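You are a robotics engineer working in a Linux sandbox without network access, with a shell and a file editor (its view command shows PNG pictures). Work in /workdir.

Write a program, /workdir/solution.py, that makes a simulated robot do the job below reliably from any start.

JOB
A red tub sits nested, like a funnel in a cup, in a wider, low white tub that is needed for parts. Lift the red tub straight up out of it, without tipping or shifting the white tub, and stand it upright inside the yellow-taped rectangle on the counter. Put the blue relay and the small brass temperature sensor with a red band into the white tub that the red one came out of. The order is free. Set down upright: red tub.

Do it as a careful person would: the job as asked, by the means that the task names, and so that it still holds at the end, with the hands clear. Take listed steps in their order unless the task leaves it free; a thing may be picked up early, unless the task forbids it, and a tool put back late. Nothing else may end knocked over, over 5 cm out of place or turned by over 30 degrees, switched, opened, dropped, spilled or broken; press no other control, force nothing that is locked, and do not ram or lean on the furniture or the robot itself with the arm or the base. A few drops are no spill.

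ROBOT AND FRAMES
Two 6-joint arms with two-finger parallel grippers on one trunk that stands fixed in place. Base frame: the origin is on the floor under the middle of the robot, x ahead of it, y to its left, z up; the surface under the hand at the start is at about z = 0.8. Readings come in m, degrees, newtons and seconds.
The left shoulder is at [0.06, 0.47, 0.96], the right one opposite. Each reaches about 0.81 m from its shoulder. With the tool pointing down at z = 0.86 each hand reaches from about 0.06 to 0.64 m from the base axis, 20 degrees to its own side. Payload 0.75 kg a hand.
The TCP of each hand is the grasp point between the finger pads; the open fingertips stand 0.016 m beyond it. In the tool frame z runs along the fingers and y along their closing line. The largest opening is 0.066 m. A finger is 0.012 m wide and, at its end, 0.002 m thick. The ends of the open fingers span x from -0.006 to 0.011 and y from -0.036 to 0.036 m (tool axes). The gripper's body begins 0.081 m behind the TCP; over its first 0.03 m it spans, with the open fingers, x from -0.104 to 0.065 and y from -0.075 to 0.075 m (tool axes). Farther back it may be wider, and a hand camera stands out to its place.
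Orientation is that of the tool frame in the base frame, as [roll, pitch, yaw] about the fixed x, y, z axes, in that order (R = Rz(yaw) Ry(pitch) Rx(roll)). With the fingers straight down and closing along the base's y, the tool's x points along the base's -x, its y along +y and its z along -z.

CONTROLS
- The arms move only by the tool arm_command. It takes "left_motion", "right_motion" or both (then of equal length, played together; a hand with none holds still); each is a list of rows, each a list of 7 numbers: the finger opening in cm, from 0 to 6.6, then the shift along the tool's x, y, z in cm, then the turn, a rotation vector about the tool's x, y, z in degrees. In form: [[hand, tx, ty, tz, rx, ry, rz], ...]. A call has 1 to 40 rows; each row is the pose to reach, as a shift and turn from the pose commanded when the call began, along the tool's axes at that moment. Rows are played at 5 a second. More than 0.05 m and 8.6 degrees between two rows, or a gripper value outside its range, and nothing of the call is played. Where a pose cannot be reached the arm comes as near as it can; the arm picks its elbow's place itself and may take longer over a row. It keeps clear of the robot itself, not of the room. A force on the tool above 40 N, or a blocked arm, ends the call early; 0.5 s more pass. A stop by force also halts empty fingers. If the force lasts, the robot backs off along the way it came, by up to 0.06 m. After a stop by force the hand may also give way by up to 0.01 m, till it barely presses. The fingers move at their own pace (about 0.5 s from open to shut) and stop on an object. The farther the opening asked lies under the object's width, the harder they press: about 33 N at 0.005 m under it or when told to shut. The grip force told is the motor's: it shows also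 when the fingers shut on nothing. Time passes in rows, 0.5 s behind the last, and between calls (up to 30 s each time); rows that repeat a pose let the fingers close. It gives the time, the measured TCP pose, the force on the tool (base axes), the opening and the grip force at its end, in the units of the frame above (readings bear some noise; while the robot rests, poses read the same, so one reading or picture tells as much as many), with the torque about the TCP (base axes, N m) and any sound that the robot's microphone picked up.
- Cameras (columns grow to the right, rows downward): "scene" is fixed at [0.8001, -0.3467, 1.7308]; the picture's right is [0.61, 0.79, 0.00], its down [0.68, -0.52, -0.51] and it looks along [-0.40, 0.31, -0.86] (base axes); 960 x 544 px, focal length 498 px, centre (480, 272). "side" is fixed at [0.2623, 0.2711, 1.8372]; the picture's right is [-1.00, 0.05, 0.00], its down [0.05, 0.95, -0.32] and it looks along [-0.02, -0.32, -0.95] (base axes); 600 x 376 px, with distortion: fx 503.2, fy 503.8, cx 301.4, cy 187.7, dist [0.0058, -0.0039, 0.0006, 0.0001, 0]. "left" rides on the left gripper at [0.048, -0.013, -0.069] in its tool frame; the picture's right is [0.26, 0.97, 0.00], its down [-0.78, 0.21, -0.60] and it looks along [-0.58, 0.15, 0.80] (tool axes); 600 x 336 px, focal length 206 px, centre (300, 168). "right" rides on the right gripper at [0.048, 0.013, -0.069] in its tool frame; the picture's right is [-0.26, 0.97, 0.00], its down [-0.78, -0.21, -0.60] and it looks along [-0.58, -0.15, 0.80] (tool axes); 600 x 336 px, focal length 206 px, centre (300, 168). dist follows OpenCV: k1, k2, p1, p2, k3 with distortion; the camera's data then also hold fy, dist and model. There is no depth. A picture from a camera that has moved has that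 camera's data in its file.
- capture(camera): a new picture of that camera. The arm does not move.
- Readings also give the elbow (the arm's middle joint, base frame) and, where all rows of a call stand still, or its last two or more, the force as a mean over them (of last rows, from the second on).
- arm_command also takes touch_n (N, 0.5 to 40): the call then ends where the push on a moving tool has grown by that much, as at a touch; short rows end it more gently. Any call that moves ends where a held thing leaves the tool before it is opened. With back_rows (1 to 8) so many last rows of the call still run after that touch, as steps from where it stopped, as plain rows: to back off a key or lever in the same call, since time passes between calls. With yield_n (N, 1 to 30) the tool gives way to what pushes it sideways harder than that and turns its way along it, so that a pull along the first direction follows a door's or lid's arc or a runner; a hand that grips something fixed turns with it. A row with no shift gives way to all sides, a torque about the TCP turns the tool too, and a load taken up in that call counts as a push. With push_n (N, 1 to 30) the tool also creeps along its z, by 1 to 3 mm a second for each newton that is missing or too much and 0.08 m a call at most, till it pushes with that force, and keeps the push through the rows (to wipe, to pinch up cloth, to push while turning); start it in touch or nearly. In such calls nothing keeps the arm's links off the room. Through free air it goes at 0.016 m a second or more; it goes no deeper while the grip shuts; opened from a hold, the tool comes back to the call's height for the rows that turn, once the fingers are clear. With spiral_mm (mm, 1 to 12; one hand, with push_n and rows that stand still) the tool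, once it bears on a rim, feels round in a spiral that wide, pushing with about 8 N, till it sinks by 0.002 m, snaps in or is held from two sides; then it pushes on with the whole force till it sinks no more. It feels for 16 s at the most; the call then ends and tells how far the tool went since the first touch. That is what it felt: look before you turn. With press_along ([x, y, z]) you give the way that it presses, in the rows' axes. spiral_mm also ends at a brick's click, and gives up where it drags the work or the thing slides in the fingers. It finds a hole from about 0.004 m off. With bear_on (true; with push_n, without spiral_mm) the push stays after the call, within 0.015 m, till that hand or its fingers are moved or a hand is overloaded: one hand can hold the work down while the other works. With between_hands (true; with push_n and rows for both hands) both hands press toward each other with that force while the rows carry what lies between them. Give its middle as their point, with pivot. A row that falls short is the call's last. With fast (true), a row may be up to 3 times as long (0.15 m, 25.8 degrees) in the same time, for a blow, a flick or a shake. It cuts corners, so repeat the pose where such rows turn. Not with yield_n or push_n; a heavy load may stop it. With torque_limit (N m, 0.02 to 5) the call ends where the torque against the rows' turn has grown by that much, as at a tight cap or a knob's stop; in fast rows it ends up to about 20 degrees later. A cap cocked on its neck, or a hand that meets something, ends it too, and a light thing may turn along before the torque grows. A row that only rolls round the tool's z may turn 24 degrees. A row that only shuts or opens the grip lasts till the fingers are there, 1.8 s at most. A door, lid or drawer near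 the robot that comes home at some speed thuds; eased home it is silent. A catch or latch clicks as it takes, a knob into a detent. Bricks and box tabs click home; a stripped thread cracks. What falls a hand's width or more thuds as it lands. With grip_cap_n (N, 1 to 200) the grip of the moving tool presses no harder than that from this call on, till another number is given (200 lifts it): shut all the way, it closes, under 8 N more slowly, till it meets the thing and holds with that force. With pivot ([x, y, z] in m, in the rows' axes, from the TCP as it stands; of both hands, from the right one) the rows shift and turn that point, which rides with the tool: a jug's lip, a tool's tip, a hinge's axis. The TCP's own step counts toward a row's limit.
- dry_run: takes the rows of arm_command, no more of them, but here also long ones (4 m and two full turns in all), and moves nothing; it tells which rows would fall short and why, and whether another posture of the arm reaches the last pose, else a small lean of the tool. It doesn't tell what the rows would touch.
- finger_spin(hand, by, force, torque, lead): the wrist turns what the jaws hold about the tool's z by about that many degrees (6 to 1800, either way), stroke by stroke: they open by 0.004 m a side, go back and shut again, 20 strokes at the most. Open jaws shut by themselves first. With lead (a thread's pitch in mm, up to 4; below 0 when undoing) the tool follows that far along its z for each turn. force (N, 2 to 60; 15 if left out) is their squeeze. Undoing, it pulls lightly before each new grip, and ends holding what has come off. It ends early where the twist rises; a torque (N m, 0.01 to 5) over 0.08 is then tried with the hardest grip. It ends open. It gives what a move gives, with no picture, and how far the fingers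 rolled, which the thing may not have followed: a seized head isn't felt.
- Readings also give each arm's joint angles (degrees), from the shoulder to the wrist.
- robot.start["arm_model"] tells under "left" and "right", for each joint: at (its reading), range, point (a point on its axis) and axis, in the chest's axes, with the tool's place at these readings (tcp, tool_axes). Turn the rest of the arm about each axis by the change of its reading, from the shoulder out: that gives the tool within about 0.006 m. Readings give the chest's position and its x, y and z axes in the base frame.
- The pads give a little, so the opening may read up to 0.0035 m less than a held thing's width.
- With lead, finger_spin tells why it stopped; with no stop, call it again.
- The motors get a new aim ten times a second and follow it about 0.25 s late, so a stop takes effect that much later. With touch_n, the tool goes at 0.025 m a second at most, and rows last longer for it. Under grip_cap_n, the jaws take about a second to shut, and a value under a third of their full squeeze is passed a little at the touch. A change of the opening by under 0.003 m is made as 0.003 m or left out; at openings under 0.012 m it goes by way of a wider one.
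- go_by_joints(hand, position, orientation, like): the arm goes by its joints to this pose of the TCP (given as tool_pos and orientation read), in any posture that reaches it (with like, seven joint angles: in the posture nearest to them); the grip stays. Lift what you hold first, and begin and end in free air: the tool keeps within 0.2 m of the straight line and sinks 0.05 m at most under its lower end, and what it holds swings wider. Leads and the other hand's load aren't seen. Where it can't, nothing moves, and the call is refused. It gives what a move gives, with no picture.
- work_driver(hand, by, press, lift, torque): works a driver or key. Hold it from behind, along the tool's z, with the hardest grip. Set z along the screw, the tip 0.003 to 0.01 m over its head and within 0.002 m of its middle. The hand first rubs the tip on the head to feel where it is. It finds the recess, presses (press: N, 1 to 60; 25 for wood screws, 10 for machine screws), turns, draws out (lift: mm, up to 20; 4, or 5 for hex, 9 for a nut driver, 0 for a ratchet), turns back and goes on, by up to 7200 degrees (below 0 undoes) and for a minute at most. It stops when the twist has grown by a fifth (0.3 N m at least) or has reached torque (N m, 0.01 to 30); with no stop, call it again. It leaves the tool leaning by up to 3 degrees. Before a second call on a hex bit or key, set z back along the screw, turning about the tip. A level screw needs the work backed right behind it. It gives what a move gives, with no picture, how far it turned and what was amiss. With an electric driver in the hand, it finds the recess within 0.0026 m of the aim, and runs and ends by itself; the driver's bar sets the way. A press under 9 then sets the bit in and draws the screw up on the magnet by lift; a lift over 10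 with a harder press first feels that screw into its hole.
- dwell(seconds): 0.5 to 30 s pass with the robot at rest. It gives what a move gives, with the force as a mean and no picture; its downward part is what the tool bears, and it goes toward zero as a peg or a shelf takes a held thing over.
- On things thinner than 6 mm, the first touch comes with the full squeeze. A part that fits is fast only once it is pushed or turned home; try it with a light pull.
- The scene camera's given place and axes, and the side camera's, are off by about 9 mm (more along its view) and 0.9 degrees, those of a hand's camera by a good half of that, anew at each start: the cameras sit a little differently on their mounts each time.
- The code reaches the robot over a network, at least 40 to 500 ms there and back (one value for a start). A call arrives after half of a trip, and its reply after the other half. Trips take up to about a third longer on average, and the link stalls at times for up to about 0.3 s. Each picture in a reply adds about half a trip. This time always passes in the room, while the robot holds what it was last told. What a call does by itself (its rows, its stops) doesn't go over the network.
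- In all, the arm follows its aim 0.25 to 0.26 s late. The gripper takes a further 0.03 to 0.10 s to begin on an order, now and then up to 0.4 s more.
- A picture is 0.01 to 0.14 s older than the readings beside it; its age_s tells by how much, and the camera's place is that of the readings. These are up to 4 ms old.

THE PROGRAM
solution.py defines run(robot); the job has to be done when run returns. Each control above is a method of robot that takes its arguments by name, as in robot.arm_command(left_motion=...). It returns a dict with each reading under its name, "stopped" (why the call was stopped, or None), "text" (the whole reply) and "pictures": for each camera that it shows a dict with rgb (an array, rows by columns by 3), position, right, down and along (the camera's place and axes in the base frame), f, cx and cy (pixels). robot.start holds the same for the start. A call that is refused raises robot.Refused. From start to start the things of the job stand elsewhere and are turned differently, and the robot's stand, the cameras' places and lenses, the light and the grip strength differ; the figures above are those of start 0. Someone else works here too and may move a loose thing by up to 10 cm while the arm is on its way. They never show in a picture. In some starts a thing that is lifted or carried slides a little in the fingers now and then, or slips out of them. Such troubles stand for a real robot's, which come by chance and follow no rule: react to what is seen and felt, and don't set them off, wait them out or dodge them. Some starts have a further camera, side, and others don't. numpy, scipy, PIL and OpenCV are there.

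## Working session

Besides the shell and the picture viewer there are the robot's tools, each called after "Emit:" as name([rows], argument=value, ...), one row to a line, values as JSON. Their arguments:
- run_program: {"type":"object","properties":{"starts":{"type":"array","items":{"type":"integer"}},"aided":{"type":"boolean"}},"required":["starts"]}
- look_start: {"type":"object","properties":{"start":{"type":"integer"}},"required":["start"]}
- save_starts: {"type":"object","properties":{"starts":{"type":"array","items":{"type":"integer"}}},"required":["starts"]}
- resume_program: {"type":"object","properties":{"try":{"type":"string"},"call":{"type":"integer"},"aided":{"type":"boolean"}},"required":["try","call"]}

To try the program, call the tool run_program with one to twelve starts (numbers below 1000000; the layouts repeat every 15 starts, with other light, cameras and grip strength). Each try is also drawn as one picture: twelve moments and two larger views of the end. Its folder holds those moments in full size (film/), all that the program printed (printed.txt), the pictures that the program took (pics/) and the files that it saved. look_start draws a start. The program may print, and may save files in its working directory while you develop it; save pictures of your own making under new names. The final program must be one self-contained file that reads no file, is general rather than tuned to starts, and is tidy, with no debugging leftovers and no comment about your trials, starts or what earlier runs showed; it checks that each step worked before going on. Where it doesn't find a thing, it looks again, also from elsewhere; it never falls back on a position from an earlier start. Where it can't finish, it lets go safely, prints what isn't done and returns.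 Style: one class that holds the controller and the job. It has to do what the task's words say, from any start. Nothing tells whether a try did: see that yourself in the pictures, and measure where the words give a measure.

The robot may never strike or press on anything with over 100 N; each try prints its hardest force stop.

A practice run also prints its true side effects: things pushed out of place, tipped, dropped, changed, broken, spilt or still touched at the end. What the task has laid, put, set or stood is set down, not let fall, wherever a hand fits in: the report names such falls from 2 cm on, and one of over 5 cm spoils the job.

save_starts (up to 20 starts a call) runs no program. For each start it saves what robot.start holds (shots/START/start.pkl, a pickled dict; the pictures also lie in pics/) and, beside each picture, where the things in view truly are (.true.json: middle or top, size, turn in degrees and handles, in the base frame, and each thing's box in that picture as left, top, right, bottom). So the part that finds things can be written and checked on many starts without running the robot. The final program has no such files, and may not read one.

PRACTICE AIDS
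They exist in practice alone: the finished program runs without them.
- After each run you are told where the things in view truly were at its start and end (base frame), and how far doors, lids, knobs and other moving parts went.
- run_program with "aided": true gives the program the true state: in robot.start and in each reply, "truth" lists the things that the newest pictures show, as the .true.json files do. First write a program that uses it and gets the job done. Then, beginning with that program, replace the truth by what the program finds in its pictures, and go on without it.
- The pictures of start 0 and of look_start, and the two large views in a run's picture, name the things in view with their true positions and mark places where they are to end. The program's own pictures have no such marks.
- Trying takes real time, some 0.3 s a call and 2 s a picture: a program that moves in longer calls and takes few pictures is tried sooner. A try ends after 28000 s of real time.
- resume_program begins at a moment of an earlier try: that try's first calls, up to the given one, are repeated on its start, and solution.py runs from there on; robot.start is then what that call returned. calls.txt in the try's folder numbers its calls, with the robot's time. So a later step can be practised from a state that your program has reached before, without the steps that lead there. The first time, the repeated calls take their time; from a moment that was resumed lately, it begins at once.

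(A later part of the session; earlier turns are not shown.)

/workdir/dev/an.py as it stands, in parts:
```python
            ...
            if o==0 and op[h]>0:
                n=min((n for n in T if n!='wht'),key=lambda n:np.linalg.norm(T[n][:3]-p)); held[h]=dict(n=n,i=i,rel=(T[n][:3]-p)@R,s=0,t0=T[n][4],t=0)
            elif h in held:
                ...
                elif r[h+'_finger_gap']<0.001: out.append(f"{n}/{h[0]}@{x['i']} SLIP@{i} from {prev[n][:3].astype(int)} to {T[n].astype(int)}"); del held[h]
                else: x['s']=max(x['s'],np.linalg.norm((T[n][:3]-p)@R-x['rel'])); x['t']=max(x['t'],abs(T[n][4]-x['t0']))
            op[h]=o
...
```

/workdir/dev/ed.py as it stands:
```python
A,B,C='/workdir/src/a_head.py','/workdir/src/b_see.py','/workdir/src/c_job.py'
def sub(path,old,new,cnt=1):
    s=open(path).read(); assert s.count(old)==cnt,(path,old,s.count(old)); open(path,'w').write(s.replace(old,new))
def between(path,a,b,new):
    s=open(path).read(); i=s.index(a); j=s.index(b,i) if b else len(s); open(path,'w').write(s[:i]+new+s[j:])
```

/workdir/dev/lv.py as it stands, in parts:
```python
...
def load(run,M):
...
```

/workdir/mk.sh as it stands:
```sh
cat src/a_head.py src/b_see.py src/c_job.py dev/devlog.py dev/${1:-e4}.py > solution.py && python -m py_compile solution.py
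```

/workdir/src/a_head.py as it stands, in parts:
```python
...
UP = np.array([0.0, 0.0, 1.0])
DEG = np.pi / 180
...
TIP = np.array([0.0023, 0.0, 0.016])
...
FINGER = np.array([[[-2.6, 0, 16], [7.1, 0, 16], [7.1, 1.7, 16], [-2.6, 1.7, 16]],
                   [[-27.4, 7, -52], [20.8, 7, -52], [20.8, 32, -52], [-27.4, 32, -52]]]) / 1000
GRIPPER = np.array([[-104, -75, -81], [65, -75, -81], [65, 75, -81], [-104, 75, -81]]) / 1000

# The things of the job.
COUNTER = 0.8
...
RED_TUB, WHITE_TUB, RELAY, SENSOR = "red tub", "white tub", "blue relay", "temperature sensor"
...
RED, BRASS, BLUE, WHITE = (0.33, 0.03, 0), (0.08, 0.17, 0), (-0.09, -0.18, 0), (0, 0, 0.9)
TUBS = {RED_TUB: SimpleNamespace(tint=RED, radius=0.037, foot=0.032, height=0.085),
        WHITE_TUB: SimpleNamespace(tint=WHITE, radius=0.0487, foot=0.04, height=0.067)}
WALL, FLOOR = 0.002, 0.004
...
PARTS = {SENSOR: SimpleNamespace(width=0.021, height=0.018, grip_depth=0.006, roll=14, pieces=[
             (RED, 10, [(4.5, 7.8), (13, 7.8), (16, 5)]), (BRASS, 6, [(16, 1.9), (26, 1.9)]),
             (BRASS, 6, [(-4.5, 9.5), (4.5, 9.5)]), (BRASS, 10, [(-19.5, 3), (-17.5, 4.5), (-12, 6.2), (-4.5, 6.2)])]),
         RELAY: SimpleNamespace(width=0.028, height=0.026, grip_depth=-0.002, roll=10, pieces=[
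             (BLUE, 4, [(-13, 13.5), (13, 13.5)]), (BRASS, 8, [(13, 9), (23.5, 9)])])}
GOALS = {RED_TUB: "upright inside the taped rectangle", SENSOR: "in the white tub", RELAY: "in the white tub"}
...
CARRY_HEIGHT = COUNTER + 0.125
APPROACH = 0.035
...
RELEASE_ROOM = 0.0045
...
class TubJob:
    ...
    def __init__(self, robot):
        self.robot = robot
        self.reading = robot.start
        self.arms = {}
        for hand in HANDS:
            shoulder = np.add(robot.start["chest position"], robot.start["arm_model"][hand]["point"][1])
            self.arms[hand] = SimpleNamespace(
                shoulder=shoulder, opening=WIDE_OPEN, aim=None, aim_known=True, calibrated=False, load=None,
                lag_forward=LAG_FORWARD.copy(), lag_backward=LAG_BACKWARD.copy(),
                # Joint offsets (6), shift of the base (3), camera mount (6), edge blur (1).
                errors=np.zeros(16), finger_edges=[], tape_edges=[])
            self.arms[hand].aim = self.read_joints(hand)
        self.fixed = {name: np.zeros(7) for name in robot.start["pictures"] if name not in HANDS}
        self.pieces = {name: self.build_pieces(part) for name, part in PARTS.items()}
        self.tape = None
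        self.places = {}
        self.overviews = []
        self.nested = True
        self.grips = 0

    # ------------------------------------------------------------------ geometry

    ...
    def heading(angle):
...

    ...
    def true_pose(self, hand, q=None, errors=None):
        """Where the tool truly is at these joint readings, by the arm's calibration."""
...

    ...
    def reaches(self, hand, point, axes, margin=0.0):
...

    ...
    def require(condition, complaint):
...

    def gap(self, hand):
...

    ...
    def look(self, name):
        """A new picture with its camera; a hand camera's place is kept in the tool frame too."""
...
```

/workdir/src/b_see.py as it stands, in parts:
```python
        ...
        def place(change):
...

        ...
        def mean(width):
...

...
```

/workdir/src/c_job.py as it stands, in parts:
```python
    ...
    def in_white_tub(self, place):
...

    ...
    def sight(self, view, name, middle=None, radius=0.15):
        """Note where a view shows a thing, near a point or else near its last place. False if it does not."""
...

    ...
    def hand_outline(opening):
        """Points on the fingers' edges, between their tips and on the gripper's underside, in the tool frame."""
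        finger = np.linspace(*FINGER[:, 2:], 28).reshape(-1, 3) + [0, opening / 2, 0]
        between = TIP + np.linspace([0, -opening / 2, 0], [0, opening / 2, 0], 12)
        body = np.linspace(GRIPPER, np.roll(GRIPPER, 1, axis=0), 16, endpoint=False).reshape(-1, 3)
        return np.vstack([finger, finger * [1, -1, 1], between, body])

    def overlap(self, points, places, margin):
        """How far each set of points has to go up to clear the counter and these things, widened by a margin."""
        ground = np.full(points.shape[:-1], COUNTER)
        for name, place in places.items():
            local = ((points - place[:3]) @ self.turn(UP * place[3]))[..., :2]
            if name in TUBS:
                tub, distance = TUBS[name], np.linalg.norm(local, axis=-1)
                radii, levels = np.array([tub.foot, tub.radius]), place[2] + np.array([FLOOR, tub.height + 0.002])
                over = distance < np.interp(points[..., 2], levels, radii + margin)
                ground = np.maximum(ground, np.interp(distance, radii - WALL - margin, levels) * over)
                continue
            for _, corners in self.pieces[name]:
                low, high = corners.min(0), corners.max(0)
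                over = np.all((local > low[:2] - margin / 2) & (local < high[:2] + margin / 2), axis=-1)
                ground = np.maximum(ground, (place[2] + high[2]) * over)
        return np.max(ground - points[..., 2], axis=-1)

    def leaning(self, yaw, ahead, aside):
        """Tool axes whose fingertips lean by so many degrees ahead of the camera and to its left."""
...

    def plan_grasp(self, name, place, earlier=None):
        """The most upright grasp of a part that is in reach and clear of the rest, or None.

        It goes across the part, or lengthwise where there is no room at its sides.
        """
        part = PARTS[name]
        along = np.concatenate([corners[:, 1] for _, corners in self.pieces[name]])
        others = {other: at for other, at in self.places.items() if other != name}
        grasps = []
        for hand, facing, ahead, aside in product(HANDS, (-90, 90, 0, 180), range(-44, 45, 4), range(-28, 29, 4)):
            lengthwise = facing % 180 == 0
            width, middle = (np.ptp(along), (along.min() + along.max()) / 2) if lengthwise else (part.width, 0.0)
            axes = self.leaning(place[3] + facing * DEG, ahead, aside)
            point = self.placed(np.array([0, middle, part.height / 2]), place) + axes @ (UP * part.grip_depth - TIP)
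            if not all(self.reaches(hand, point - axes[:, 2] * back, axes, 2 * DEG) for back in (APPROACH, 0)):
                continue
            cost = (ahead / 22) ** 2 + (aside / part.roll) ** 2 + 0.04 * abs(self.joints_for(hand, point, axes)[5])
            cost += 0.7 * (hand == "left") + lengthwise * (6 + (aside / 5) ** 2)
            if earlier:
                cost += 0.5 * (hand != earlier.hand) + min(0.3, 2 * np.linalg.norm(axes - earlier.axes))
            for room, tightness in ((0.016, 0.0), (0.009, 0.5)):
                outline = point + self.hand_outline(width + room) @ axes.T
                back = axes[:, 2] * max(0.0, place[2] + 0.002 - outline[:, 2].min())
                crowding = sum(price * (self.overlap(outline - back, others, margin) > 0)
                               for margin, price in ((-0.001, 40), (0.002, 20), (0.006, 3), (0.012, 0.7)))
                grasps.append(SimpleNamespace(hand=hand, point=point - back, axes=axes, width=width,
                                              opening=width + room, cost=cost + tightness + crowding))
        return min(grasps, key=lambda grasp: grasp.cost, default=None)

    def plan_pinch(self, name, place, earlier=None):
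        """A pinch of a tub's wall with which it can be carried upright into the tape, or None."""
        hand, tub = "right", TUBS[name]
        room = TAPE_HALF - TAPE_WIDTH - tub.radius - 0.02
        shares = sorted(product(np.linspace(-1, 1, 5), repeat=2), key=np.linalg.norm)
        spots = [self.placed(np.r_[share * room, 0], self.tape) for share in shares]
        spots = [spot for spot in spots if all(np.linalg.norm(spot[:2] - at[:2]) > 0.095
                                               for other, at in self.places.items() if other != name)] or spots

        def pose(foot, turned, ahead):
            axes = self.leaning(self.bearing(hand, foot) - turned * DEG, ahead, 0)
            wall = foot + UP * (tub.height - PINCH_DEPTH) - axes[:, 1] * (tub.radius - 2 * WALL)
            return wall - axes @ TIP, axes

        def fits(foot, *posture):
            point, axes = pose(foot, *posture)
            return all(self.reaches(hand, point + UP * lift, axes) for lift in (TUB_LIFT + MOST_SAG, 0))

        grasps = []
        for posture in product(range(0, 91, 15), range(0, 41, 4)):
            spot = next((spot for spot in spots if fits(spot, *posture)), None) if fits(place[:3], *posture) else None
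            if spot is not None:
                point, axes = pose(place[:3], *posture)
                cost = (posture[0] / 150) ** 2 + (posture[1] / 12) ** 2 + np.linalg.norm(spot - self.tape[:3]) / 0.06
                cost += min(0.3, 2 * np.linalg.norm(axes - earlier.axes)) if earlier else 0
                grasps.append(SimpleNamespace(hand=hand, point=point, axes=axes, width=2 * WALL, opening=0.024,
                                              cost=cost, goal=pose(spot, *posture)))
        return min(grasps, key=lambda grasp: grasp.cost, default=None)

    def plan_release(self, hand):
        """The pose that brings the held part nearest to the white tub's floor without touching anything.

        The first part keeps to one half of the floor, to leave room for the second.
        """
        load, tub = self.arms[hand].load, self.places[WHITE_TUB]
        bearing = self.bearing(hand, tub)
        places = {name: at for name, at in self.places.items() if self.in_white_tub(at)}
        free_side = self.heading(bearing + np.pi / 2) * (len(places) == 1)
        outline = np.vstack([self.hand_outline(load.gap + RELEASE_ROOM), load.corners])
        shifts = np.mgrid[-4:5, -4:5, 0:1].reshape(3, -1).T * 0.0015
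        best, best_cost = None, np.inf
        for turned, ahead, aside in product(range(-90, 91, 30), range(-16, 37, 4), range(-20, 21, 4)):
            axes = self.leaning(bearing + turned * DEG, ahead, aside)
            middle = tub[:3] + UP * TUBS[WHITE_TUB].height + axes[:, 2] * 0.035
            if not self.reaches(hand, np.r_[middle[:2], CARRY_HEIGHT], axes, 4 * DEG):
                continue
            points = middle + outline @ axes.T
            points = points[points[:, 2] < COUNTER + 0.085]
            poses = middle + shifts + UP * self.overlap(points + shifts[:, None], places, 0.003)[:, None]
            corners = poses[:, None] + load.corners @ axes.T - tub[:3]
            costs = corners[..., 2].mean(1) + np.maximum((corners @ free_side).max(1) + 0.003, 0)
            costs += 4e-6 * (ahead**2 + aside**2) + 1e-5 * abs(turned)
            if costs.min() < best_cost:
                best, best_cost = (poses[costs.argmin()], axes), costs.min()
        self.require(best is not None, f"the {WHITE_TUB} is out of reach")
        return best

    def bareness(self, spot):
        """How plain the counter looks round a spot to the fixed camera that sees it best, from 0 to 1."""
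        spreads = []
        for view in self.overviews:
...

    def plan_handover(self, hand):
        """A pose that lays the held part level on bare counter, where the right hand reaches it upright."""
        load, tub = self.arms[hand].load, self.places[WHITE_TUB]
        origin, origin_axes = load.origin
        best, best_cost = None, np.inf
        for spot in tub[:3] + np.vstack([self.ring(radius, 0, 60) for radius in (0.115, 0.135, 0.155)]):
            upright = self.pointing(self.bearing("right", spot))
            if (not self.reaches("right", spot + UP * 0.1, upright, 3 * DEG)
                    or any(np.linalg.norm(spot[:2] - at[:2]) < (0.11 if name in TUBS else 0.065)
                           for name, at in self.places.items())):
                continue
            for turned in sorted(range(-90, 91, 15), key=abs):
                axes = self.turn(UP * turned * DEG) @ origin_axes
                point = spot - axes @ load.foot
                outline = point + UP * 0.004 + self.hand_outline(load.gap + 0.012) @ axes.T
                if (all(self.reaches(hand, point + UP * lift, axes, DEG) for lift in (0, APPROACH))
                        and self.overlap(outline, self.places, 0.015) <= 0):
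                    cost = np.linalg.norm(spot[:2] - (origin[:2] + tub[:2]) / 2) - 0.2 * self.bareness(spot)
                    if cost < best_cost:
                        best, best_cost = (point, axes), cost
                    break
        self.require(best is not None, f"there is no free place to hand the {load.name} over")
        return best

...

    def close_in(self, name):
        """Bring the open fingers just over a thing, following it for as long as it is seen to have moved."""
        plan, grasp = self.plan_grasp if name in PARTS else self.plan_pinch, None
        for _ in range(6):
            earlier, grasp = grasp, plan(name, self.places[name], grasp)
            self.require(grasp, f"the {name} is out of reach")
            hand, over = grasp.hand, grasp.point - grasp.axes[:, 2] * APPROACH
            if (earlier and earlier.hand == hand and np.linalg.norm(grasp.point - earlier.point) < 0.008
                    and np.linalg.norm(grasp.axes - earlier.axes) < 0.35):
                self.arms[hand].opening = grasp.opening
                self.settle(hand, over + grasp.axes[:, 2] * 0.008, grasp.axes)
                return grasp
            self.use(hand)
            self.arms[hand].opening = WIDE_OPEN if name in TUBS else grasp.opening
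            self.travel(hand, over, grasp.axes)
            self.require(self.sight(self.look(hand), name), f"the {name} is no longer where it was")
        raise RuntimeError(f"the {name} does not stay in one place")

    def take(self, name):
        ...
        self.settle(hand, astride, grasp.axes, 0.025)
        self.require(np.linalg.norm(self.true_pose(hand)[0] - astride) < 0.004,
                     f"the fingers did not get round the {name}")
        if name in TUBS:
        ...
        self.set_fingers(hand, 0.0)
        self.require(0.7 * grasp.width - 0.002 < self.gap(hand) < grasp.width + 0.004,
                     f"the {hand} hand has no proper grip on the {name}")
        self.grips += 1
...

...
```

```bash
cd /workdir && python - <<'E'
import sys; sys.path.insert(0,'dev')
from ed import *
sub(A,'''[-104, 75, -81]]) / 1000
''','''[-104, 75, -81]]) / 1000
CAMERA = np.array([[35, -35, -76], [68, -35, -58], [68, 35, -58], [35, 35, -76]]) / 1000
''')
sub(A,'''        self.grips = 0
''','''        self.grips = 0
        self.failed_grasps = []
''')
sub(A,"(BLUE, 4, [(-13, 13.5), (13, 13.5)])","(BLUE, 4, [(-13, 13.5), (0, 13.5), (13, 13.5)])")
between(C,'''        """Points on the fingers' edges''','    def overlap','''        """Points on the fingers' edges, between their tips and under the gripper and camera, in the tool frame."""
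        finger = np.linspace(*FINGER[:, 2:], 28).reshape(-1, 3) + [0, opening / 2, 0]
        between = TIP + np.linspace([0, -opening / 2, 0], [0, opening / 2, 0], 12)
        bodies = [np.linspace(body, np.roll(body, 1, axis=0), count, endpoint=False).reshape(-1, 3)
                  for body, count in ((GRIPPER, 16), (CAMERA, 8))]
        return np.vstack([finger, finger * [1, -1, 1], between, *bodies])

''')
sub(C,'''    def plan_grasp(self''','''    def bias(self, hand, point, axes, earlier):
        """A cost that favours the grasp already begun and shuns those that have failed."""
        cost = 0.5 * (hand != earlier.hand) + min(0.3, 2 * np.linalg.norm(axes - earlier.axes)) if earlier else 0.0
        return cost + 1.5 * sum(np.linalg.norm(point - failed.point) < 0.02 and np.linalg.norm(axes - failed.axes) < 0.6
                                for failed in self.failed_grasps if failed.hand == hand)

    def plan_grasp(self''')
sub(C,'''            if earlier:
                cost += 0.5 * (hand != earlier.hand) + min(0.3, 2 * np.linalg.norm(axes - earlier.axes))
''','''            sightline = np.linspace(point + axes @ (CAMERA.mean(0) - UP * APPROACH), place[:3] + UP * 0.01, 20)
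            cost += 2 * (self.overlap(sightline, others, 0.008) > 0) + self.bias(hand, point, axes, earlier)
''')
sub(C,'''                cost += min(0.3, 2 * np.linalg.norm(axes - earlier.axes)) if earlier else 0
''','''                cost += self.bias(hand, point, axes, earlier)
''')
between(C,'''        load, tub = self.arms[hand].load, self.places[WHITE_TUB]
        bearing''','''        self.require(best is not None, f"the {WHITE_TUB} is out''','''        load, tub = self.arms[hand].load, self.places[WHITE_TUB]
        bearing = self.bearing(hand, tub)
        parts = {name: at for name, at in self.places.items() if name in PARTS and self.in_white_tub(at)}
        held = np.vstack([load.corners, (load.corners[1:] + load.corners[:-1]) / 2])
        outline = np.vstack([self.hand_outline(load.gap + RELEASE_ROOM), held])
        shifts = np.mgrid[-4:5, -4:5, 0:1].reshape(3, -1).T * 0.0015
        best, best_cost = None, np.inf
        for turned, ahead, aside in product(range(-90, 91, 30), range(-16, 41, 4), range(-20, 21, 4)):
            axes = self.leaning(bearing + turned * DEG, ahead, aside)
            middle = tub[:3] + UP * TUBS[WHITE_TUB].height + axes[:, 2] * 0.035
            lean = np.hypot(ahead, aside) / 20
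            cost = 0.001 * (lean**2 + lean**4) + 1e-5 * abs(turned)
            if cost > best_cost or not self.reaches(hand, np.r_[middle[:2], CARRY_HEIGHT], axes, 4 * DEG):
                continue
            points = middle + outline @ axes.T
            points = points[points[:, 2] < COUNTER + 0.085] + shifts[:, None]
            poses = middle + shifts + UP * self.overlap(points, {WHITE_TUB: tub, **parts}, 0.003)[:, None]
            points = poses[:, None] + held @ axes.T
            if parts:
                crowding = 0.5 * self.overlap(points, parts, 0.011)
            else:
                crowding = np.max((points - tub[:3]) @ self.heading(bearing + np.pi / 2), axis=1) + 0.003
            costs = cost + points[..., 2].mean(1) - COUNTER - FLOOR + np.maximum(crowding, 0)
            if costs.min() < best_cost:
                best, best_cost = (poses[costs.argmin()], axes), costs.min()
''')
sub(C,"for radius in (0.115, 0.135, 0.155)]","for radius in (0.115, 0.135, 0.155, 0.19)]")
sub(C,'''                    cost = np.linalg.norm(spot[:2] - (origin[:2] + tub[:2]) / 2) - 0.2 * self.bareness(spot)''',
'''                    cost = np.linalg.norm((spot - 0.4 * origin - 0.6 * tub[:3])[:2]) - 0.2 * self.bareness(spot)''')
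sub(C,'''    def close_in(self''','''    def require_of(self, grasp, condition, complaint):
        if not condition:
            self.failed_grasps.append(grasp)
        self.require(condition, complaint)

    def close_in(self''')
sub(C,'''self.require(self.sight(self.look(hand), name), f"the {name} is no longer where it was")''','''self.require_of(grasp, self.sight(self.look(hand), name), f"the {name} is out of sight")''')
sub(C,'''        self.require(np.linalg.norm(self.true_pose(hand)[0] - astride) < 0.004,
                     f"the''','''        self.require_of(grasp, np.linalg.norm(self.true_pose(hand)[0] - astride) < 0.004,
                        f"the''')
sub(C,'''        self.require(0.7 * grasp.width - 0.002 < self.gap(hand) < grasp.width + 0.004,
                     f"the''','''        self.require_of(grasp, 0.7 * grasp.width - 0.002 < self.gap(hand) < grasp.width + 0.004,
                        f"the''')
sub('dev/an.py',"x['s']=max(x['s'],np.linalg.norm((T[n][:3]-p)@R-x['rel']))","x['s']=max(x['s'],x['dz']-(T[n][2]-p[2]))")
sub('dev/an.py',"rel=(T[n][:3]-p)@R,","dz=T[n][2]-p[2],")
E
sh mk.sh
```

```text
(no output)
```

Emit:
run_program(starts=[2,4,7,8,10,12,18,20], aided=true)

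```text
start 2: the program ran to its end; ended at 427 s after 181 calls; force stops 0; side effects: none; picture: runs/013_start2/film.png
truly, at the start (base frame, m): tub of nuts middle [0.45, -0.1, 0.846], turned -90.0 degrees; packing area top [0.595, -0.26, 0.8], turned -90.0 degrees; relay middle [0.429, 0.139, 0.813], turned 99.0 degrees; plastic tub middle [0.45, -0.1, 0.833], turned -90.0 degrees; temperature sensor middle [0.306, 0.024, 0.809], turned 107.0 degrees; control module M 52 middle [0.585, 0.05, 0.813], turned -84.0 degrees; cable lug middle [0.572, 0.229, 0.815], turned 172.0 degrees; cable lug middle [0.568, 0.239, 0.807], turned 96.0 degrees; cable lug middle [0.56, 0.254, 0.811], turned -95.0 degrees; cable lug middle [0.561, 0.26, 0.808], turned -27.0 degrees; cable lug middle [0.579, 0.236, 0.807], turned 95.0 degrees; cable lug middle [0.566, 0.252, 0.804], turned -139.0 degrees; cable lug middle [0.589, 0.229, 0.811], turned 127.0 degrees; cable lug middle [0.575, 0.283, 0.812], turned 69.0 degrees; cable lug middle [0.596, 0.233, 0.804], turned -63.0 degrees; cable lug middle [0.586, 0.267, 0.807], turned -44.0 degrees
truly, at the end (base frame, m): tub of nuts middle [0.594, -0.261, 0.843], turned -111.0 degrees; packing area top [0.595, -0.26, 0.8], turned -90.0 degrees; relay middle [0.442, -0.091, 0.817], turned 42.0 degrees; plastic tub middle [0.451, -0.101, 0.834], turned -90.0 degrees; temperature sensor middle [0.463, -0.113, 0.813], turned 133.0 degrees; right catch middle [0.274, 0.614, 0.83], turned to 110.0 degrees (shut 0.0, open 110.0); organiser lid middle [0.502, 0.687, 0.884], turned to 147.0 degrees (shut 0.0, open 140.0); open organiser middle [0.36, 0.688, 0.821], turned -90.0 degrees; goods-in pad middle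 [0.595, -0.47, 0.804], turned 180.0 degrees; organiser lid middle [0.662, 0.477, 0.845], turned to -0.0 degrees (shut 0.0, open 140.0); cable lug middle [0.575, 0.283, 0.812], turned 69.0 degrees; cable lug middle [0.561, 0.26, 0.808], turned -27.0 degrees; cable lug middle [0.56, 0.254, 0.811], turned -95.0 degrees; cable lug middle [0.586, 0.267, 0.807], turned -44.0 degrees; cable lug middle [0.566, 0.252, 0.804], turned -139.0 degrees; spare organiser middle [0.663, 0.477, 0.821], turned -82.0 degrees
truly, parts that move: right catch turns from 0 (shut) to 110 (open) degrees: 110 at the start, 110 to 110 on the way, 110 at the end; organiser lid turns from 0 (shut) to 140 (open) degrees: 147 at the start, 147 to 147 on the way, 147 at the end; left catch turns from 0 (shut) to 110 (open) degrees: 0 at the start, 0 to 0 on the way, 0 at the end; right catch turns from 0 (shut) to 110 (open) degrees: 0 at the start, 0 to 0 on the way, 0 at the end; organiser lid turns from 0 (shut) to 140 (open) degrees: -0 at the start, -0 to -0 on the way, -0 at the end; right catch turns from 0 (shut) to 110 (open) degrees: 110 at the start, 110 to 110 on the way, 110 at the end; mailer tab turns from 0 (shut) to 150 (open) degrees: 0 at the start, 0 to 0 on the way, 0 at the end; mailer tuck flap turns from -17 (shut) to 90 (open) degrees: 0.5 at the start, 0.5 to 0.5 on the way, 0.5 at the end
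Done.

start 4: the program ran to its end; ended at 466 s after 179 calls; force stops 0; side effects: none; picture: runs/013_start4/film.png
truly, at the start (base frame, m): tub of nuts middle [0.4, -0.1, 0.846], turned -90.0 degrees; packing area top [0.545, -0.26, 0.8], turned -90.0 degrees; relay middle [0.364, 0.0, 0.813], turned 31.0 degrees; plastic tub middle [0.4, -0.1, 0.833], turned -90.0 degrees; temperature sensor middle [0.462, 0.014, 0.809], turned -25.0 degrees; relay middle [0.595, -0.093, 0.813], turned -70.0 degrees; control module M 52 middle [0.535, 0.05, 0.813], turned -84.0 degrees; goods-in pad middle [0.545, -0.47, 0.804], turned 180.0 degrees; weighing tub middle [0.69, -0.2, 0.843], turned -90.0 degrees; cable lug middle [0.522, 0.229, 0.815], turned 172.0 degrees; cable lug middle [0.518, 0.239, 0.807], turned 96.0 degrees; mailer tuck flap middle [0.675, -0.449, 0.838], turned to 0.5 degrees (shut -17.0, open 90.0); mailer tab middle [0.672, -0.47, 0.85], turned to 0.0 degrees (shut 0.0, open 150.0); cable lug middle [0.529, 0.236, 0.807], turned 95.0 degrees; cable lug middle [0.51, 0.254, 0.811], turned -95.0 degrees; cable lug middle [0.512, 0.26, 0.808], turned -27.0 degrees
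truly, at the end (base frame, m): tub of nuts middle [0.548, -0.261, 0.843], turned -114.0 degrees; packing area top [0.545, -0.26, 0.8], turned -90.0 degrees; relay middle [0.396, -0.085, 0.817], turned -72.0 degrees; plastic tub middle [0.399, -0.098, 0.834], turned -91.0 degrees; temperature sensor middle [0.412, -0.108, 0.813], turned -41.0 degrees; goods-in pad middle [0.545, -0.47, 0.804], turned 180.0 degrees; parcel scale tare button middle [0.499, -0.74, 0.819], slid to -0.0 (shut 0.0, open 0.002); cable lug middle [0.522, 0.229, 0.815], turned 172.0 degrees; mailer tab middle [0.672, -0.47, 0.85], turned to 0.0 degrees (shut 0.0, open 150.0); parcel scale middle [0.585, -0.685, 0.809], turned -90.0 degrees; mailer tuck flap middle [0.675, -0.449, 0.838], turned to 0.5 degrees (shut -17.0, open 90.0); stapler arm middle [0.321, -0.875, 0.841], turned to -0.0 degrees (shut 0.0, open 9.0)
truly, parts that move: mailer tuck flap turns from -17 (shut) to 90 (open) degrees: 0.5 at the start, 0.5 to 0.5 on the way, 0.5 at the end; mailer tab turns from 0 (shut) to 150 (open) degrees: 0 at the start, 0 to 0 on the way, 0 at the end; organiser lid turns from 0 (shut) to 140 (open) degrees: 147 at the start, 147 to 147 on the way, 147 at the end; organiser lid turns from 0 (shut) to 140 (open) degrees: -0 at the start, -0 to -0 on the way, -0 at the end; parcel scale tare button slides from 0 (shut) to 2 (open) mm: -0 at the start, -0 to -0 on the way, -0 at the end; mailer lid turns from 0 (shut) to 125 (open) degrees: -0 at the start, -0 to -0 on the way, -0 at the end; mailer left dust flap turns from -11 (shut) to 85 (open) degrees: 0.6 at the start, 0.6 to 0.6 on the way, 0.6 at the end; right catch turns from 0 (shut) to 110 (open) degrees: 0 at the start, 0 to 0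 on the way, 0 at the end
Setback: the temperature sensor is out of sight.
Done.

start 7: the program ran to its end; ended at 496 s after 219 calls; force stops 0; side effects: none; picture: runs/013_start7/film.png
truly, at the start (base frame, m): tub of nuts middle [0.4, -0.1, 0.846], turned -90.0 degrees; packing area top [0.545, -0.26, 0.8], turned -90.0 degrees; relay middle [0.388, 0.053, 0.813], turned -129.0 degrees; plastic tub middle [0.4, -0.1, 0.833], turned -90.0 degrees; temperature sensor middle [0.398, 0.123, 0.809], turned 62.0 degrees; control module M 52 middle [0.535, 0.05, 0.813], turned -84.0 degrees; cable lug middle [0.522, 0.229, 0.815], turned 172.0 degrees; cable lug middle [0.518, 0.239, 0.807], turned 96.0 degrees; cable lug middle [0.51, 0.254, 0.811], turned -95.0 degrees; cable lug middle [0.511, 0.26, 0.808], turned -27.0 degrees; cable lug middle [0.529, 0.236, 0.807], turned 95.0 degrees; cable lug middle [0.539, 0.229, 0.811], turned 127.0 degrees; cable lug middle [0.516, 0.252, 0.804], turned -139.0 degrees; cable lug middle [0.525, 0.283, 0.812], turned 69.0 degrees; cable lug middle [0.536, 0.267, 0.807], turned -44.0 degrees; cable lug middle [0.565, 0.243, 0.81], turned 58.0 degrees
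truly, at the end (base frame, m): tub of nuts middle [0.545, -0.259, 0.843], turned -112.0 degrees; packing area top [0.545, -0.26, 0.8], turned -90.0 degrees; relay middle [0.383, -0.092, 0.817], turned 142.0 degrees; plastic tub middle [0.398, -0.101, 0.834], turned -90.0 degrees; temperature sensor middle [0.41, -0.11, 0.813], turned -42.0 degrees; organiser lid middle [0.452, 0.687, 0.884], turned to 147.0 degrees (shut 0.0, open 140.0); left catch middle [0.527, 0.541, 0.844], turned to 0.0 degrees (shut 0.0, open 110.0); open organiser middle [0.31, 0.688, 0.821], turned -90.0 degrees; right catch middle [0.548, 0.392, 0.844], turned to 0.0 degrees (shut 0.0, open 110.0); goods-in pad middle [0.545, -0.47, 0.804], turned 180.0 degrees; organiser lid middle [0.612, 0.477, 0.845], turned to -0.0 degrees (shut 0.0, open 140.0); cable lug middle [0.525, 0.283, 0.812], turned 69.0 degrees; cable lug middle [0.511, 0.26, 0.808], turned -27.0 degrees; cable lug middle [0.51, 0.254, 0.811], turned -95.0 degrees; spare organiser middle [0.613, 0.477, 0.821], turned -82.0 degrees; cable lug middle [0.536, 0.267, 0.807], turned -44.0 degrees
truly, parts that move: right catch turns from 0 (shut) to 110 (open) degrees: 110 at the start, 110 to 110 on the way, 110 at the end; left catch turns from 0 (shut) to 110 (open) degrees: 0 at the start, 0 to 0 on the way, 0 at the end; organiser lid turns from 0 (shut) to 140 (open) degrees: 147 at the start, 147 to 147 on the way, 147 at the end; right catch turns from 0 (shut) to 110 (open) degrees: 0 at the start, 0 to 0 on the way, 0 at the end; organiser lid turns from 0 (shut) to 140 (open) degrees: -0 at the start, -0 to -0 on the way, -0 at the end; right catch turns from 0 (shut) to 110 (open) degrees: 0 at the start, 0 to 0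 on the way, 0 at the end; mailer tab turns from 0 (shut) to 150 (open) degrees: 0 at the start, 0 to 0 on the way, 0 at the end; mailer tuck flap turns from -17 (shut) to 90 (open) degrees: 0.5 at the start, 0.5 to 0.5 on the way, 0.5 at the end
Setback: the temperature sensor slipped out of the right hand.
Done.

start 8: the program ran to its end; ended at 432 s after 201 calls; force stops 0; side effects: none; picture: runs/013_start8/film.png
truly, at the start (base frame, m): tub of nuts middle [0.45, -0.1, 0.846], turned -90.0 degrees; packing area top [0.595, -0.26, 0.8], turned -90.0 degrees; relay middle [0.301, 0.008, 0.813], turned -69.0 degrees; plastic tub middle [0.45, -0.1, 0.833], turned -90.0 degrees; temperature sensor middle [0.481, 0.116, 0.809], turned -164.0 degrees; relay middle [0.645, -0.093, 0.813], turned -70.0 degrees; control module M 52 middle [0.585, 0.05, 0.813], turned -84.0 degrees; cable lug middle [0.572, 0.229, 0.815], turned 172.0 degrees; cable lug middle [0.568, 0.239, 0.807], turned 96.0 degrees; cable lug middle [0.56, 0.254, 0.811], turned -95.0 degrees; cable lug middle [0.561, 0.26, 0.808], turned -27.0 degrees; cable lug middle [0.579, 0.236, 0.807], turned 95.0 degrees
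truly, at the end (base frame, m): tub of nuts middle [0.597, -0.26, 0.843], turned -111.0 degrees; packing area top [0.595, -0.26, 0.8], turned -90.0 degrees; relay middle [0.438, -0.099, 0.817], turned -48.0 degrees; plastic tub middle [0.449, -0.101, 0.834], turned -90.0 degrees; temperature sensor middle [0.459, -0.113, 0.813], turned 137.0 degrees; right catch middle [0.274, 0.614, 0.83], turned to 110.0 degrees (shut 0.0, open 110.0); open organiser middle [0.36, 0.688, 0.821], turned -90.0 degrees; organiser lid middle [0.502, 0.687, 0.884], turned to 147.0 degrees (shut 0.0, open 140.0); left catch middle [0.577, 0.541, 0.844], turned to 0.0 degrees (shut 0.0, open 110.0); right catch middle [0.598, 0.392, 0.844], turned to 0.0 degrees (shut 0.0, open 110.0); left catch middle [0.275, 0.764, 0.83], turned to 110.0 degrees (shut 0.0, open 110.0); goods-in pad middle [0.595, -0.47, 0.804], turned 180.0 degrees; cable lug middle [0.575, 0.283, 0.812], turned 69.0 degrees; cable lug middle [0.561, 0.26, 0.808], turned -27.0 degrees; organiser lid middle [0.662, 0.477, 0.845], turned to -0.0 degrees (shut 0.0, open 140.0); cable lug middle [0.56, 0.254, 0.811], turned -95.0 degrees
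truly, parts that move: right catch turns from 0 (shut) to 110 (open) degrees: 110 at the start, 110 to 110 on the way, 110 at the end; organiser lid turns from 0 (shut) to 140 (open) degrees: 147 at the start, 147 to 147 on the way, 147 at the end; left catch turns from 0 (shut) to 110 (open) degrees: 0 at the start, 0 to 0 on the way, 0 at the end; right catch turns from 0 (shut) to 110 (open) degrees: 0 at the start, 0 to 0 on the way, 0 at the end; left catch turns from 0 (shut) to 110 (open) degrees: 110 at the start, 110 to 110 on the way, 110 at the end; organiser lid turns from 0 (shut) to 140 (open) degrees: -0 at the start, -0 to -0 on the way, -0 at the end; mailer tab turns from 0 (shut) to 150 (open) degrees: 0 at the start, 0 to 0 on the way, 0 at the end; mailer tuck flap turns from -17 (shut) to 90 (open) degrees: 0.5 at the start, 0.5 to 0.5 on the way, 0.5 at the end
Setback: the red tub slid in the fingers.
Done.

start 10: the program ran to its end; ended at 312 s after 149 calls; force stops 0; side effects: none; picture: runs/013_start10/film.png
truly, at the start (base frame, m): tub of nuts middle [0.4, -0.1, 0.846], turned -90.0 degrees; packing area top [0.545, -0.26, 0.8], turned -90.0 degrees; relay middle [0.245, 0.023, 0.813], turned -85.0 degrees; plastic tub middle [0.4, -0.1, 0.833], turned -90.0 degrees; temperature sensor middle [0.28, 0.119, 0.809], turned 142.0 degrees; control module M 52 middle [0.535, 0.05, 0.813], turned -84.0 degrees; cable lug middle [0.522, 0.229, 0.815], turned 172.0 degrees; cable lug middle [0.518, 0.239, 0.807], turned 96.0 degrees; cable lug middle [0.51, 0.254, 0.811], turned -95.0 degrees; cable lug middle [0.529, 0.236, 0.807], turned 95.0 degrees; cable lug middle [0.511, 0.26, 0.808], turned -27.0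 degrees; cable lug middle [0.539, 0.229, 0.811], turned 127.0 degrees; relay middle [0.595, -0.093, 0.813], turned -70.0 degrees; cable lug middle [0.525, 0.283, 0.812], turned 69.0 degrees; goods-in pad middle [0.545, -0.47, 0.804], turned 180.0 degrees; cable lug middle [0.536, 0.267, 0.807], turned -44.0 degrees
truly, at the end (base frame, m): tub of nuts middle [0.547, -0.262, 0.843], turned -114.0 degrees; packing area top [0.545, -0.26, 0.8], turned -90.0 degrees; relay middle [0.39, -0.086, 0.817], turned -45.0 degrees; plastic tub middle [0.4, -0.102, 0.834], turned -89.0 degrees; temperature sensor middle [0.405, -0.12, 0.813], turned 145.0 degrees; right catch middle [0.224, 0.614, 0.83], turned to 110.0 degrees (shut 0.0, open 110.0); left catch middle [0.527, 0.541, 0.844], turned to 0.0 degrees (shut 0.0, open 110.0); organiser lid middle [0.452, 0.687, 0.884], turned to 147.0 degrees (shut 0.0, open 140.0); right catch middle [0.548, 0.392, 0.844], turned to 0.0 degrees (shut 0.0, open 110.0); open organiser middle [0.31, 0.688, 0.821], turned -90.0 degrees; goods-in pad middle [0.545, -0.47, 0.804], turned 180.0 degrees; organiser lid middle [0.612, 0.477, 0.845], turned to -0.0 degrees (shut 0.0, open 140.0); cable lug middle [0.525, 0.283, 0.812], turned 69.0 degrees; cable lug middle [0.511, 0.26, 0.808], turned -27.0 degrees; cable lug middle [0.51, 0.254, 0.811], turned -95.0 degrees; spare organiser middle [0.613, 0.477, 0.821], turned -82.0 degrees
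truly, parts that move: right catch turns from 0 (shut) to 110 (open) degrees: 110 at the start, 110 to 110 on the way, 110 at the end; left catch turns from 0 (shut) to 110 (open) degrees: 0 at the start, 0 to 0 on the way, 0 at the end; organiser lid turns from 0 (shut) to 140 (open) degrees: 147 at the start, 147 to 147 on the way, 147 at the end; right catch turns from 0 (shut) to 110 (open) degrees: 0 at the start, 0 to 0 on the way, 0 at the end; organiser lid turns from 0 (shut) to 140 (open) degrees: -0 at the start, -0 to -0 on the way, -0 at the end; left catch turns from 0 (shut) to 110 (open) degrees: 110 at the start, 110 to 110 on the way, 110 at the end; left catch turns from 0 (shut) to 110 (open) degrees: 0 at the start, 0 to 0 on the way, 0 at the end; mailer tab turns from 0 (shut) to 150 (open) degrees: 0 at the start, 0 to 0 on the way, 0 at the end
Done.

start 12: the program ran to its end; ended at 647 s after 248 calls; force stops 0; side effects: none; picture: runs/013_start12/film.png
truly, at the start (base frame, m): tub of nuts middle [0.4, -0.1, 0.846], turned -90.0 degrees; packing area top [0.545, -0.26, 0.8], turned -90.0 degrees; relay middle [0.341, 0.043, 0.813], turned -112.0 degrees; plastic tub middle [0.4, -0.1, 0.833], turned -90.0 degrees; temperature sensor middle [0.372, 0.109, 0.809], turned 64.0 degrees; control module M 52 middle [0.535, 0.05, 0.813], turned -84.0 degrees; cable lug middle [0.522, 0.229, 0.815], turned 172.0 degrees; relay middle [0.595, -0.093, 0.813], turned -70.0 degrees; cable lug middle [0.518, 0.239, 0.807], turned 96.0 degrees; cable lug middle [0.51, 0.254, 0.811], turned -95.0 degrees; cable lug middle [0.511, 0.26, 0.808], turned -27.0 degrees; cable lug middle [0.529, 0.236, 0.807], turned 95.0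 degrees; cable lug middle [0.539, 0.229, 0.811], turned 127.0 degrees; cable lug middle [0.516, 0.252, 0.804], turned -139.0 degrees; cable lug middle [0.525, 0.283, 0.812], turned 69.0 degrees; cable lug middle [0.536, 0.267, 0.807], turned -44.0 degrees
truly, at the end (base frame, m): tub of nuts middle [0.547, -0.26, 0.843], turned -114.0 degrees; packing area top [0.545, -0.26, 0.8], turned -90.0 degrees; relay middle [0.389, -0.102, 0.817], turned -44.0 degrees; plastic tub middle [0.401, -0.1, 0.834], turned -91.0 degrees; temperature sensor middle [0.411, -0.117, 0.813], turned 131.0 degrees; organiser lid middle [0.452, 0.687, 0.884], turned to 147.0 degrees (shut 0.0, open 140.0); left catch middle [0.527, 0.541, 0.844], turned to 0.0 degrees (shut 0.0, open 110.0); right catch middle [0.548, 0.392, 0.844], turned to 0.0 degrees (shut 0.0, open 110.0); open organiser middle [0.31, 0.688, 0.821], turned -90.0 degrees; goods-in pad middle [0.545, -0.47, 0.804], turned 180.0 degrees; organiser lid middle [0.612, 0.477, 0.845], turned to -0.0 degrees (shut 0.0, open 140.0); spare organiser middle [0.613, 0.477, 0.821], turned -82.0 degrees; cable lug middle [0.525, 0.283, 0.812], turned 69.0 degrees; cable lug middle [0.511, 0.26, 0.808], turned -27.0 degrees; cable lug middle [0.51, 0.254, 0.811], turned -95.0 degrees; cable lug middle [0.536, 0.267, 0.807], turned -44.0 degrees
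truly, parts that move: right catch turns from 0 (shut) to 110 (open) degrees: 110 at the start, 110 to 110 on the way, 110 at the end; organiser lid turns from 0 (shut) to 140 (open) degrees: 147 at the start, 147 to 147 on the way, 147 at the end; right catch turns from 0 (shut) to 110 (open) degrees: 0 at the start, 0 to 0 on the way, 0 at the end; organiser lid turns from 0 (shut) to 140 (open) degrees: -0 at the start, -0 to -0 on the way, -0 at the end; mailer tab turns from 0 (shut) to 150 (open) degrees: 0 at the start, 0 to 0 on the way, 0 at the end; mailer tuck flap turns from -17 (shut) to 90 (open) degrees: 0.5 at the start, 0.5 to 0.5 on the way, 0.5 at the end; organiser lid turns from 0 (shut) to 140 (open) degrees: 147 at the start, -0 to 147 on the way, -0 at the end; mailer lid turns from 0 (shut) to 125 (open) degrees: -0 at the start, -0 to -0 on the way, -0 at the end
Giving up for now: the blue relay is nowhere to be seen.
Giving up for now: the blue relay is nowhere to be seen.
Not done: the blue relay is not seen in the white tub.

start 18: the program ran to its end; ended at 763 s after 329 calls; force stops 0; side effects: white tub was pushed out of place; picture: runs/013_start18/film.png
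truly, at the start (base frame, m): tub of nuts middle [0.5, -0.1, 0.846], turned -90.0 degrees; packing area top [0.645, -0.26, 0.8], turned -90.0 degrees; relay middle [0.398, 0.109, 0.813], turned -96.0 degrees; plastic tub middle [0.5, -0.1, 0.833], turned -90.0 degrees; temperature sensor middle [0.551, 0.033, 0.809], turned 136.0 degrees; control module M 52 middle [0.635, 0.05, 0.813], turned -84.0 degrees; relay middle [0.695, -0.093, 0.813], turned -70.0 degrees; cable lug middle [0.618, 0.239, 0.807], turned 96.0 degrees; cable lug middle [0.622, 0.229, 0.815], turned 172.0 degrees; cable lug middle [0.611, 0.26, 0.808], turned -27.0 degrees; cable lug middle [0.61, 0.254, 0.811], turned -95.0 degrees
truly, at the end (base frame, m): tub of nuts middle [0.622, -0.316, 0.843], turned -116.0 degrees; packing area top [0.645, -0.26, 0.8], turned -90.0 degrees; relay middle [0.398, 0.109, 0.813], turned -96.0 degrees; plastic tub middle [0.605, -0.305, 0.919], turned -135.0 degrees; temperature sensor middle [0.602, -0.305, 0.898], turned 88.0 degrees; right catch middle [0.324, 0.614, 0.83], turned to 110.0 degrees (shut 0.0, open 110.0); open organiser middle [0.41, 0.688, 0.821], turned -90.0 degrees; organiser lid middle [0.552, 0.687, 0.884], turned to 147.0 degrees (shut 0.0, open 140.0); left catch middle [0.627, 0.541, 0.844], turned to 0.0 degrees (shut 0.0, open 110.0); left catch middle [0.325, 0.764, 0.83], turned to 110.0 degrees (shut 0.0, open 110.0); right catch middle [0.648, 0.392, 0.844], turned to 0.0 degrees (shut 0.0, open 110.0); goods-in pad middle [0.645, -0.47, 0.804], turned 180.0 degrees; cable lug middle [0.611, 0.26, 0.808], turned -27.0 degrees; cable lug middle [0.625, 0.283, 0.812], turned 69.0 degrees; cable lug middle [0.61, 0.254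, 0.811], turned -95.0 degrees; organiser lid middle [0.712, 0.477, 0.845], turned to -0.0 degrees (shut 0.0, open 140.0)
truly, parts that move: right catch turns from 0 (shut) to 110 (open) degrees: 110 at the start, 110 to 110 on the way, 110 at the end; organiser lid turns from 0 (shut) to 140 (open) degrees: 147 at the start, 147 to 147 on the way, 147 at the end; left catch turns from 0 (shut) to 110 (open) degrees: 110 at the start, 110 to 110 on the way, 110 at the end; left catch turns from 0 (shut) to 110 (open) degrees: 0 at the start, 0 to 0 on the way, 0 at the end; right catch turns from 0 (shut) to 110 (open) degrees: 0 at the start, 0 to 0 on the way, 0 at the end; organiser lid turns from 0 (shut) to 140 (open) degrees: 147 at the start, 147 to 147 on the way, 147 at the end; organiser lid turns from 0 (shut) to 140 (open) degrees: -0 at the start, -0 to -0 on the way, -0 at the end; mailer tab turns from 0 (shut) to 150 (open) degrees: 0 at the start, 0 to 0 on the way, 0 at the end
Setback: the temperature sensor slipped out of the left hand.
Setback: the temperature sensor slipped out of the left hand.
Giving up for now: the white tub is nowhere to be seen.
Giving up for now: the white tub is nowhere to be seen.
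Giving up for now: the red tub is nowhere to be seen.
Giving up for now: the white tub is nowhere to be seen.
Giving up for now: the white tub is nowhere to be seen.
Not done: the red tub is not seen upright inside the taped rectangle.
Not done: the temperature sensor is not seen in the white tub.
Not done: the blue relay is not seen in the white tub.

start 20: the program ran to its end; ended at 410 s after 172 calls; force stops 0; side effects: none; picture: runs/013_start20/film.png
truly, at the start (base frame, m): tub of nuts middle [0.4, -0.1, 0.846], turned -90.0 degrees; packing area top [0.545, -0.26, 0.8], turned -90.0 degrees; relay middle [0.317, -0.074, 0.813], turned 144.0 degrees; plastic tub middle [0.4, -0.1, 0.833], turned -90.0 degrees; temperature sensor middle [0.397, 0.166, 0.809], turned 99.0 degrees; control module M 52 middle [0.535, 0.05, 0.813], turned -84.0 degrees; cable lug middle [0.522, 0.229, 0.815], turned 172.0 degrees; cable lug middle [0.518, 0.239, 0.807], turned 96.0 degrees; cable lug middle [0.529, 0.236, 0.807], turned 95.0 degrees; cable lug middle [0.51, 0.254, 0.811], turned -95.0 degrees; cable lug middle [0.512, 0.26, 0.808], turned -27.0 degrees; cable lug middle [0.539, 0.229, 0.811], turned 127.0 degrees; cable lug middle [0.516, 0.252, 0.804], turned -139.0 degrees; cable lug middle [0.546, 0.233, 0.804], turned -63.0 degrees; cable lug middle [0.525, 0.283, 0.812], turned 69.0 degrees; relay middle [0.595, -0.093, 0.813], turned -70.0 degrees
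truly, at the end (base frame, m): tub of nuts middle [0.547, -0.258, 0.843], turned -116.0 degrees; packing area top [0.545, -0.26, 0.8], turned -90.0 degrees; relay middle [0.388, -0.1, 0.817], turned -44.0 degrees; plastic tub middle [0.399, -0.1, 0.834], turned -91.0 degrees; temperature sensor middle [0.409, -0.116, 0.813], turned 133.0 degrees; right catch middle [0.225, 0.614, 0.83], turned to 110.0 degrees (shut 0.0, open 110.0); organiser lid middle [0.452, 0.687, 0.884], turned to 147.0 degrees (shut 0.0, open 140.0); left catch middle [0.527, 0.541, 0.844], turned to 0.0 degrees (shut 0.0, open 110.0); open organiser middle [0.31, 0.688, 0.821], turned -90.0 degrees; right catch middle [0.548, 0.392, 0.844], turned to 0.0 degrees (shut 0.0, open 110.0); goods-in pad middle [0.545, -0.47, 0.804], turned 180.0 degrees; organiser lid middle [0.612, 0.477, 0.845], turned to -0.0 degrees (shut 0.0, open 140.0); cable lug middle [0.525, 0.283, 0.812], turned 69.0 degrees; cable lug middle [0.512, 0.26, 0.808], turned -27.0 degrees; cable lug middle [0.51, 0.254, 0.811], turned -95.0 degrees; cable lug middle [0.536, 0.267, 0.807], turned -44.0 degrees
truly, parts that move: right catch turns from 0 (shut) to 110 (open) degrees: 110 at the start, 110 to 110 on the way, 110 at the end; organiser lid turns from 0 (shut) to 140 (open) degrees: 147 at the start, 147 to 147 on the way, 147 at the end; left catch turns from 0 (shut) to 110 (open) degrees: 0 at the start, 0 to 0 on the way, 0 at the end; right catch turns from 0 (shut) to 110 (open) degrees: 0 at the start, 0 to 0 on the way, 0 at the end; organiser lid turns from 0 (shut) to 140 (open) degrees: -0 at the start, -0 to -0 on the way, -0 at the end; left catch turns from 0 (shut) to 110 (open) degrees: 110 at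 the start, 110 to 110 on the way, 110 at the end; left catch turns from 0 (shut) to 110 (open) degrees: 0 at the start, 0 to 0 on the way, 0 at the end; mailer tab turns from 0 (shut) to 150 (open) degrees: 0 at the start, 0 to 0 on the way, 0 at the end
Done.
```

```bash
cd /workdir && python dev/an.py 013
```

```text
013_start2 white 2mm tilt 0 yaw 0 | red/r@30 slide 1 tilt 3 fall 0 z843 | sen/r@65 slide 0 tilt 13 fall 10 z813 | rel/l@112 slide 0 tilt 3 fall 0 z813 | rel/r@145 slide 0 tilt 3 fall 3 z817
013_start4 white 2mm tilt 0 yaw 1 | red/r@28 slide 1 tilt 3 fall 0 z843 | JUMP:sen@73:97 | sen/l@88 slide 0 tilt 2 fall 3 z809 | sen/r@114 slide 0 tilt 12 fall 10 z813 | rel/r@145 slide 1 tilt 12 fall 6 z817
013_start7 white 2mm tilt 0 yaw 1 | red/r@28 slide 1 tilt 2 fall 0 z843 | sen/l@77 slide 2 tilt 30 fall 1 z810 | sen/r@106 SLIP@107 from [338   3 809] to [342   3 809  59  60] | sen/r@123 slide 4 tilt 13 fall 8 z813 | rel/l@155 slide 3 tilt 2 fall 0 z813 | rel/r@187 slide 0 tilt 16 fall 6 z817
013_start8 white 4mm tilt 0 yaw 1 | red/r@31 slide 2 tilt 3 fall 8 z846 | red/r@57 slide 2 tilt 3 fall 0 z843 | JUMP:sen@100:79 | sen/l@108 slide 1 tilt 4 fall 0 z809 | sen/r@138 slide 1 tilt 4 fall 7 z813 | rel/r@168 slide 3 tilt 12 fall 3 z817
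013_start10 white 2mm tilt 0 yaw 1 | red/r@30 slide 2 tilt 3 fall 0 z843 | sen/r@67 slide 0 tilt 21 fall 9 z813 | JUMP:rel@98:93 | rel/r@116 slide 2 tilt 13 fall 8 z817
013_start12 white 1mm tilt 0 yaw 1 | red/r@28 slide 1 tilt 2 fall 0 z843 | sen/l@74 slide 0 tilt 1 fall 0 z809 | sen/r@100 slide 0 tilt 12 fall 9 z813 | rel/r@134 slide 2 tilt 10 fall 8 z817
013_start18 white 461mm tilt 20 yaw 265 | red/r@28 slide 2 tilt 1 fall 0 z843 | sen/l@81 SLIP@83 from [538  47 826] to [544  40 809 135  60] | sen/l@107 SLIP@108 from [545  41 810] to [538  52 809 125  60] | sen/l@127 slide 2 tilt 3 fall 2 z809 | sen/r@159 slide 3 tilt 17 fall 11 z813 | JUMP:wht@176:26 | JUMP:sen@176:29 | JUMP:wht@178:32 | JUMP:sen@178:29 | JUMP:wht@180:413 | JUMP:sen@180:412 | JUMP:wht@183:119 | JUMP:sen@183:122 | JUMP:wht@185:216 | JUMP:sen@185:217 | JUMP:wht@187:195 | JUMP:sen@187:196 | JUMP:wht@189:222 | JUMP:sen@189:222 | JUMP:wht@191:223 | JUMP:sen@191:224 | JUMP:wht@193:279 | JUMP:sen@193:283 | JUMP:wht@205:383 | JUMP:sen@205:389 | JUMP:wht@207:28 | JUMP:wht@209:409 | JUMP:sen@209:408 | JUMP:wht@212:115 | JUMP:sen@212:117 | JUMP:wht@214:217 | JUMP:sen@214:218 | JUMP:wht@216:197 | JUMP:sen@216:198 | JUMP:wht@218:223 | JUMP:sen@218:225 | JUMP:wht@220:222 | JUMP:sen@220:224 | JUMP:wht@222:275 | JUMP:sen@222:280 | JUMP:wht@234:306 | JUMP:sen@234:310 | JUMP:wht@236:30 | JUMP:wht@238:334 | JUMP:sen@238:329 | JUMP:wht@241:304 | JUMP:sen@241:309 | JUMP:wht@243:33 | JUMP:sen@243:28 | JUMP:wht@245:33 | JUMP:sen@245:28
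013_start20 white 2mm tilt 0 yaw 1 | red/r@28 slide 3 tilt 3 fall 0 z843 | sen/l@80 slide 0 tilt 1 fall 2 z809 | sen/r@106 slide 2 tilt 12 fall 7 z813 | rel/r@138 slide 2 tilt 13 fall 6 z817
```

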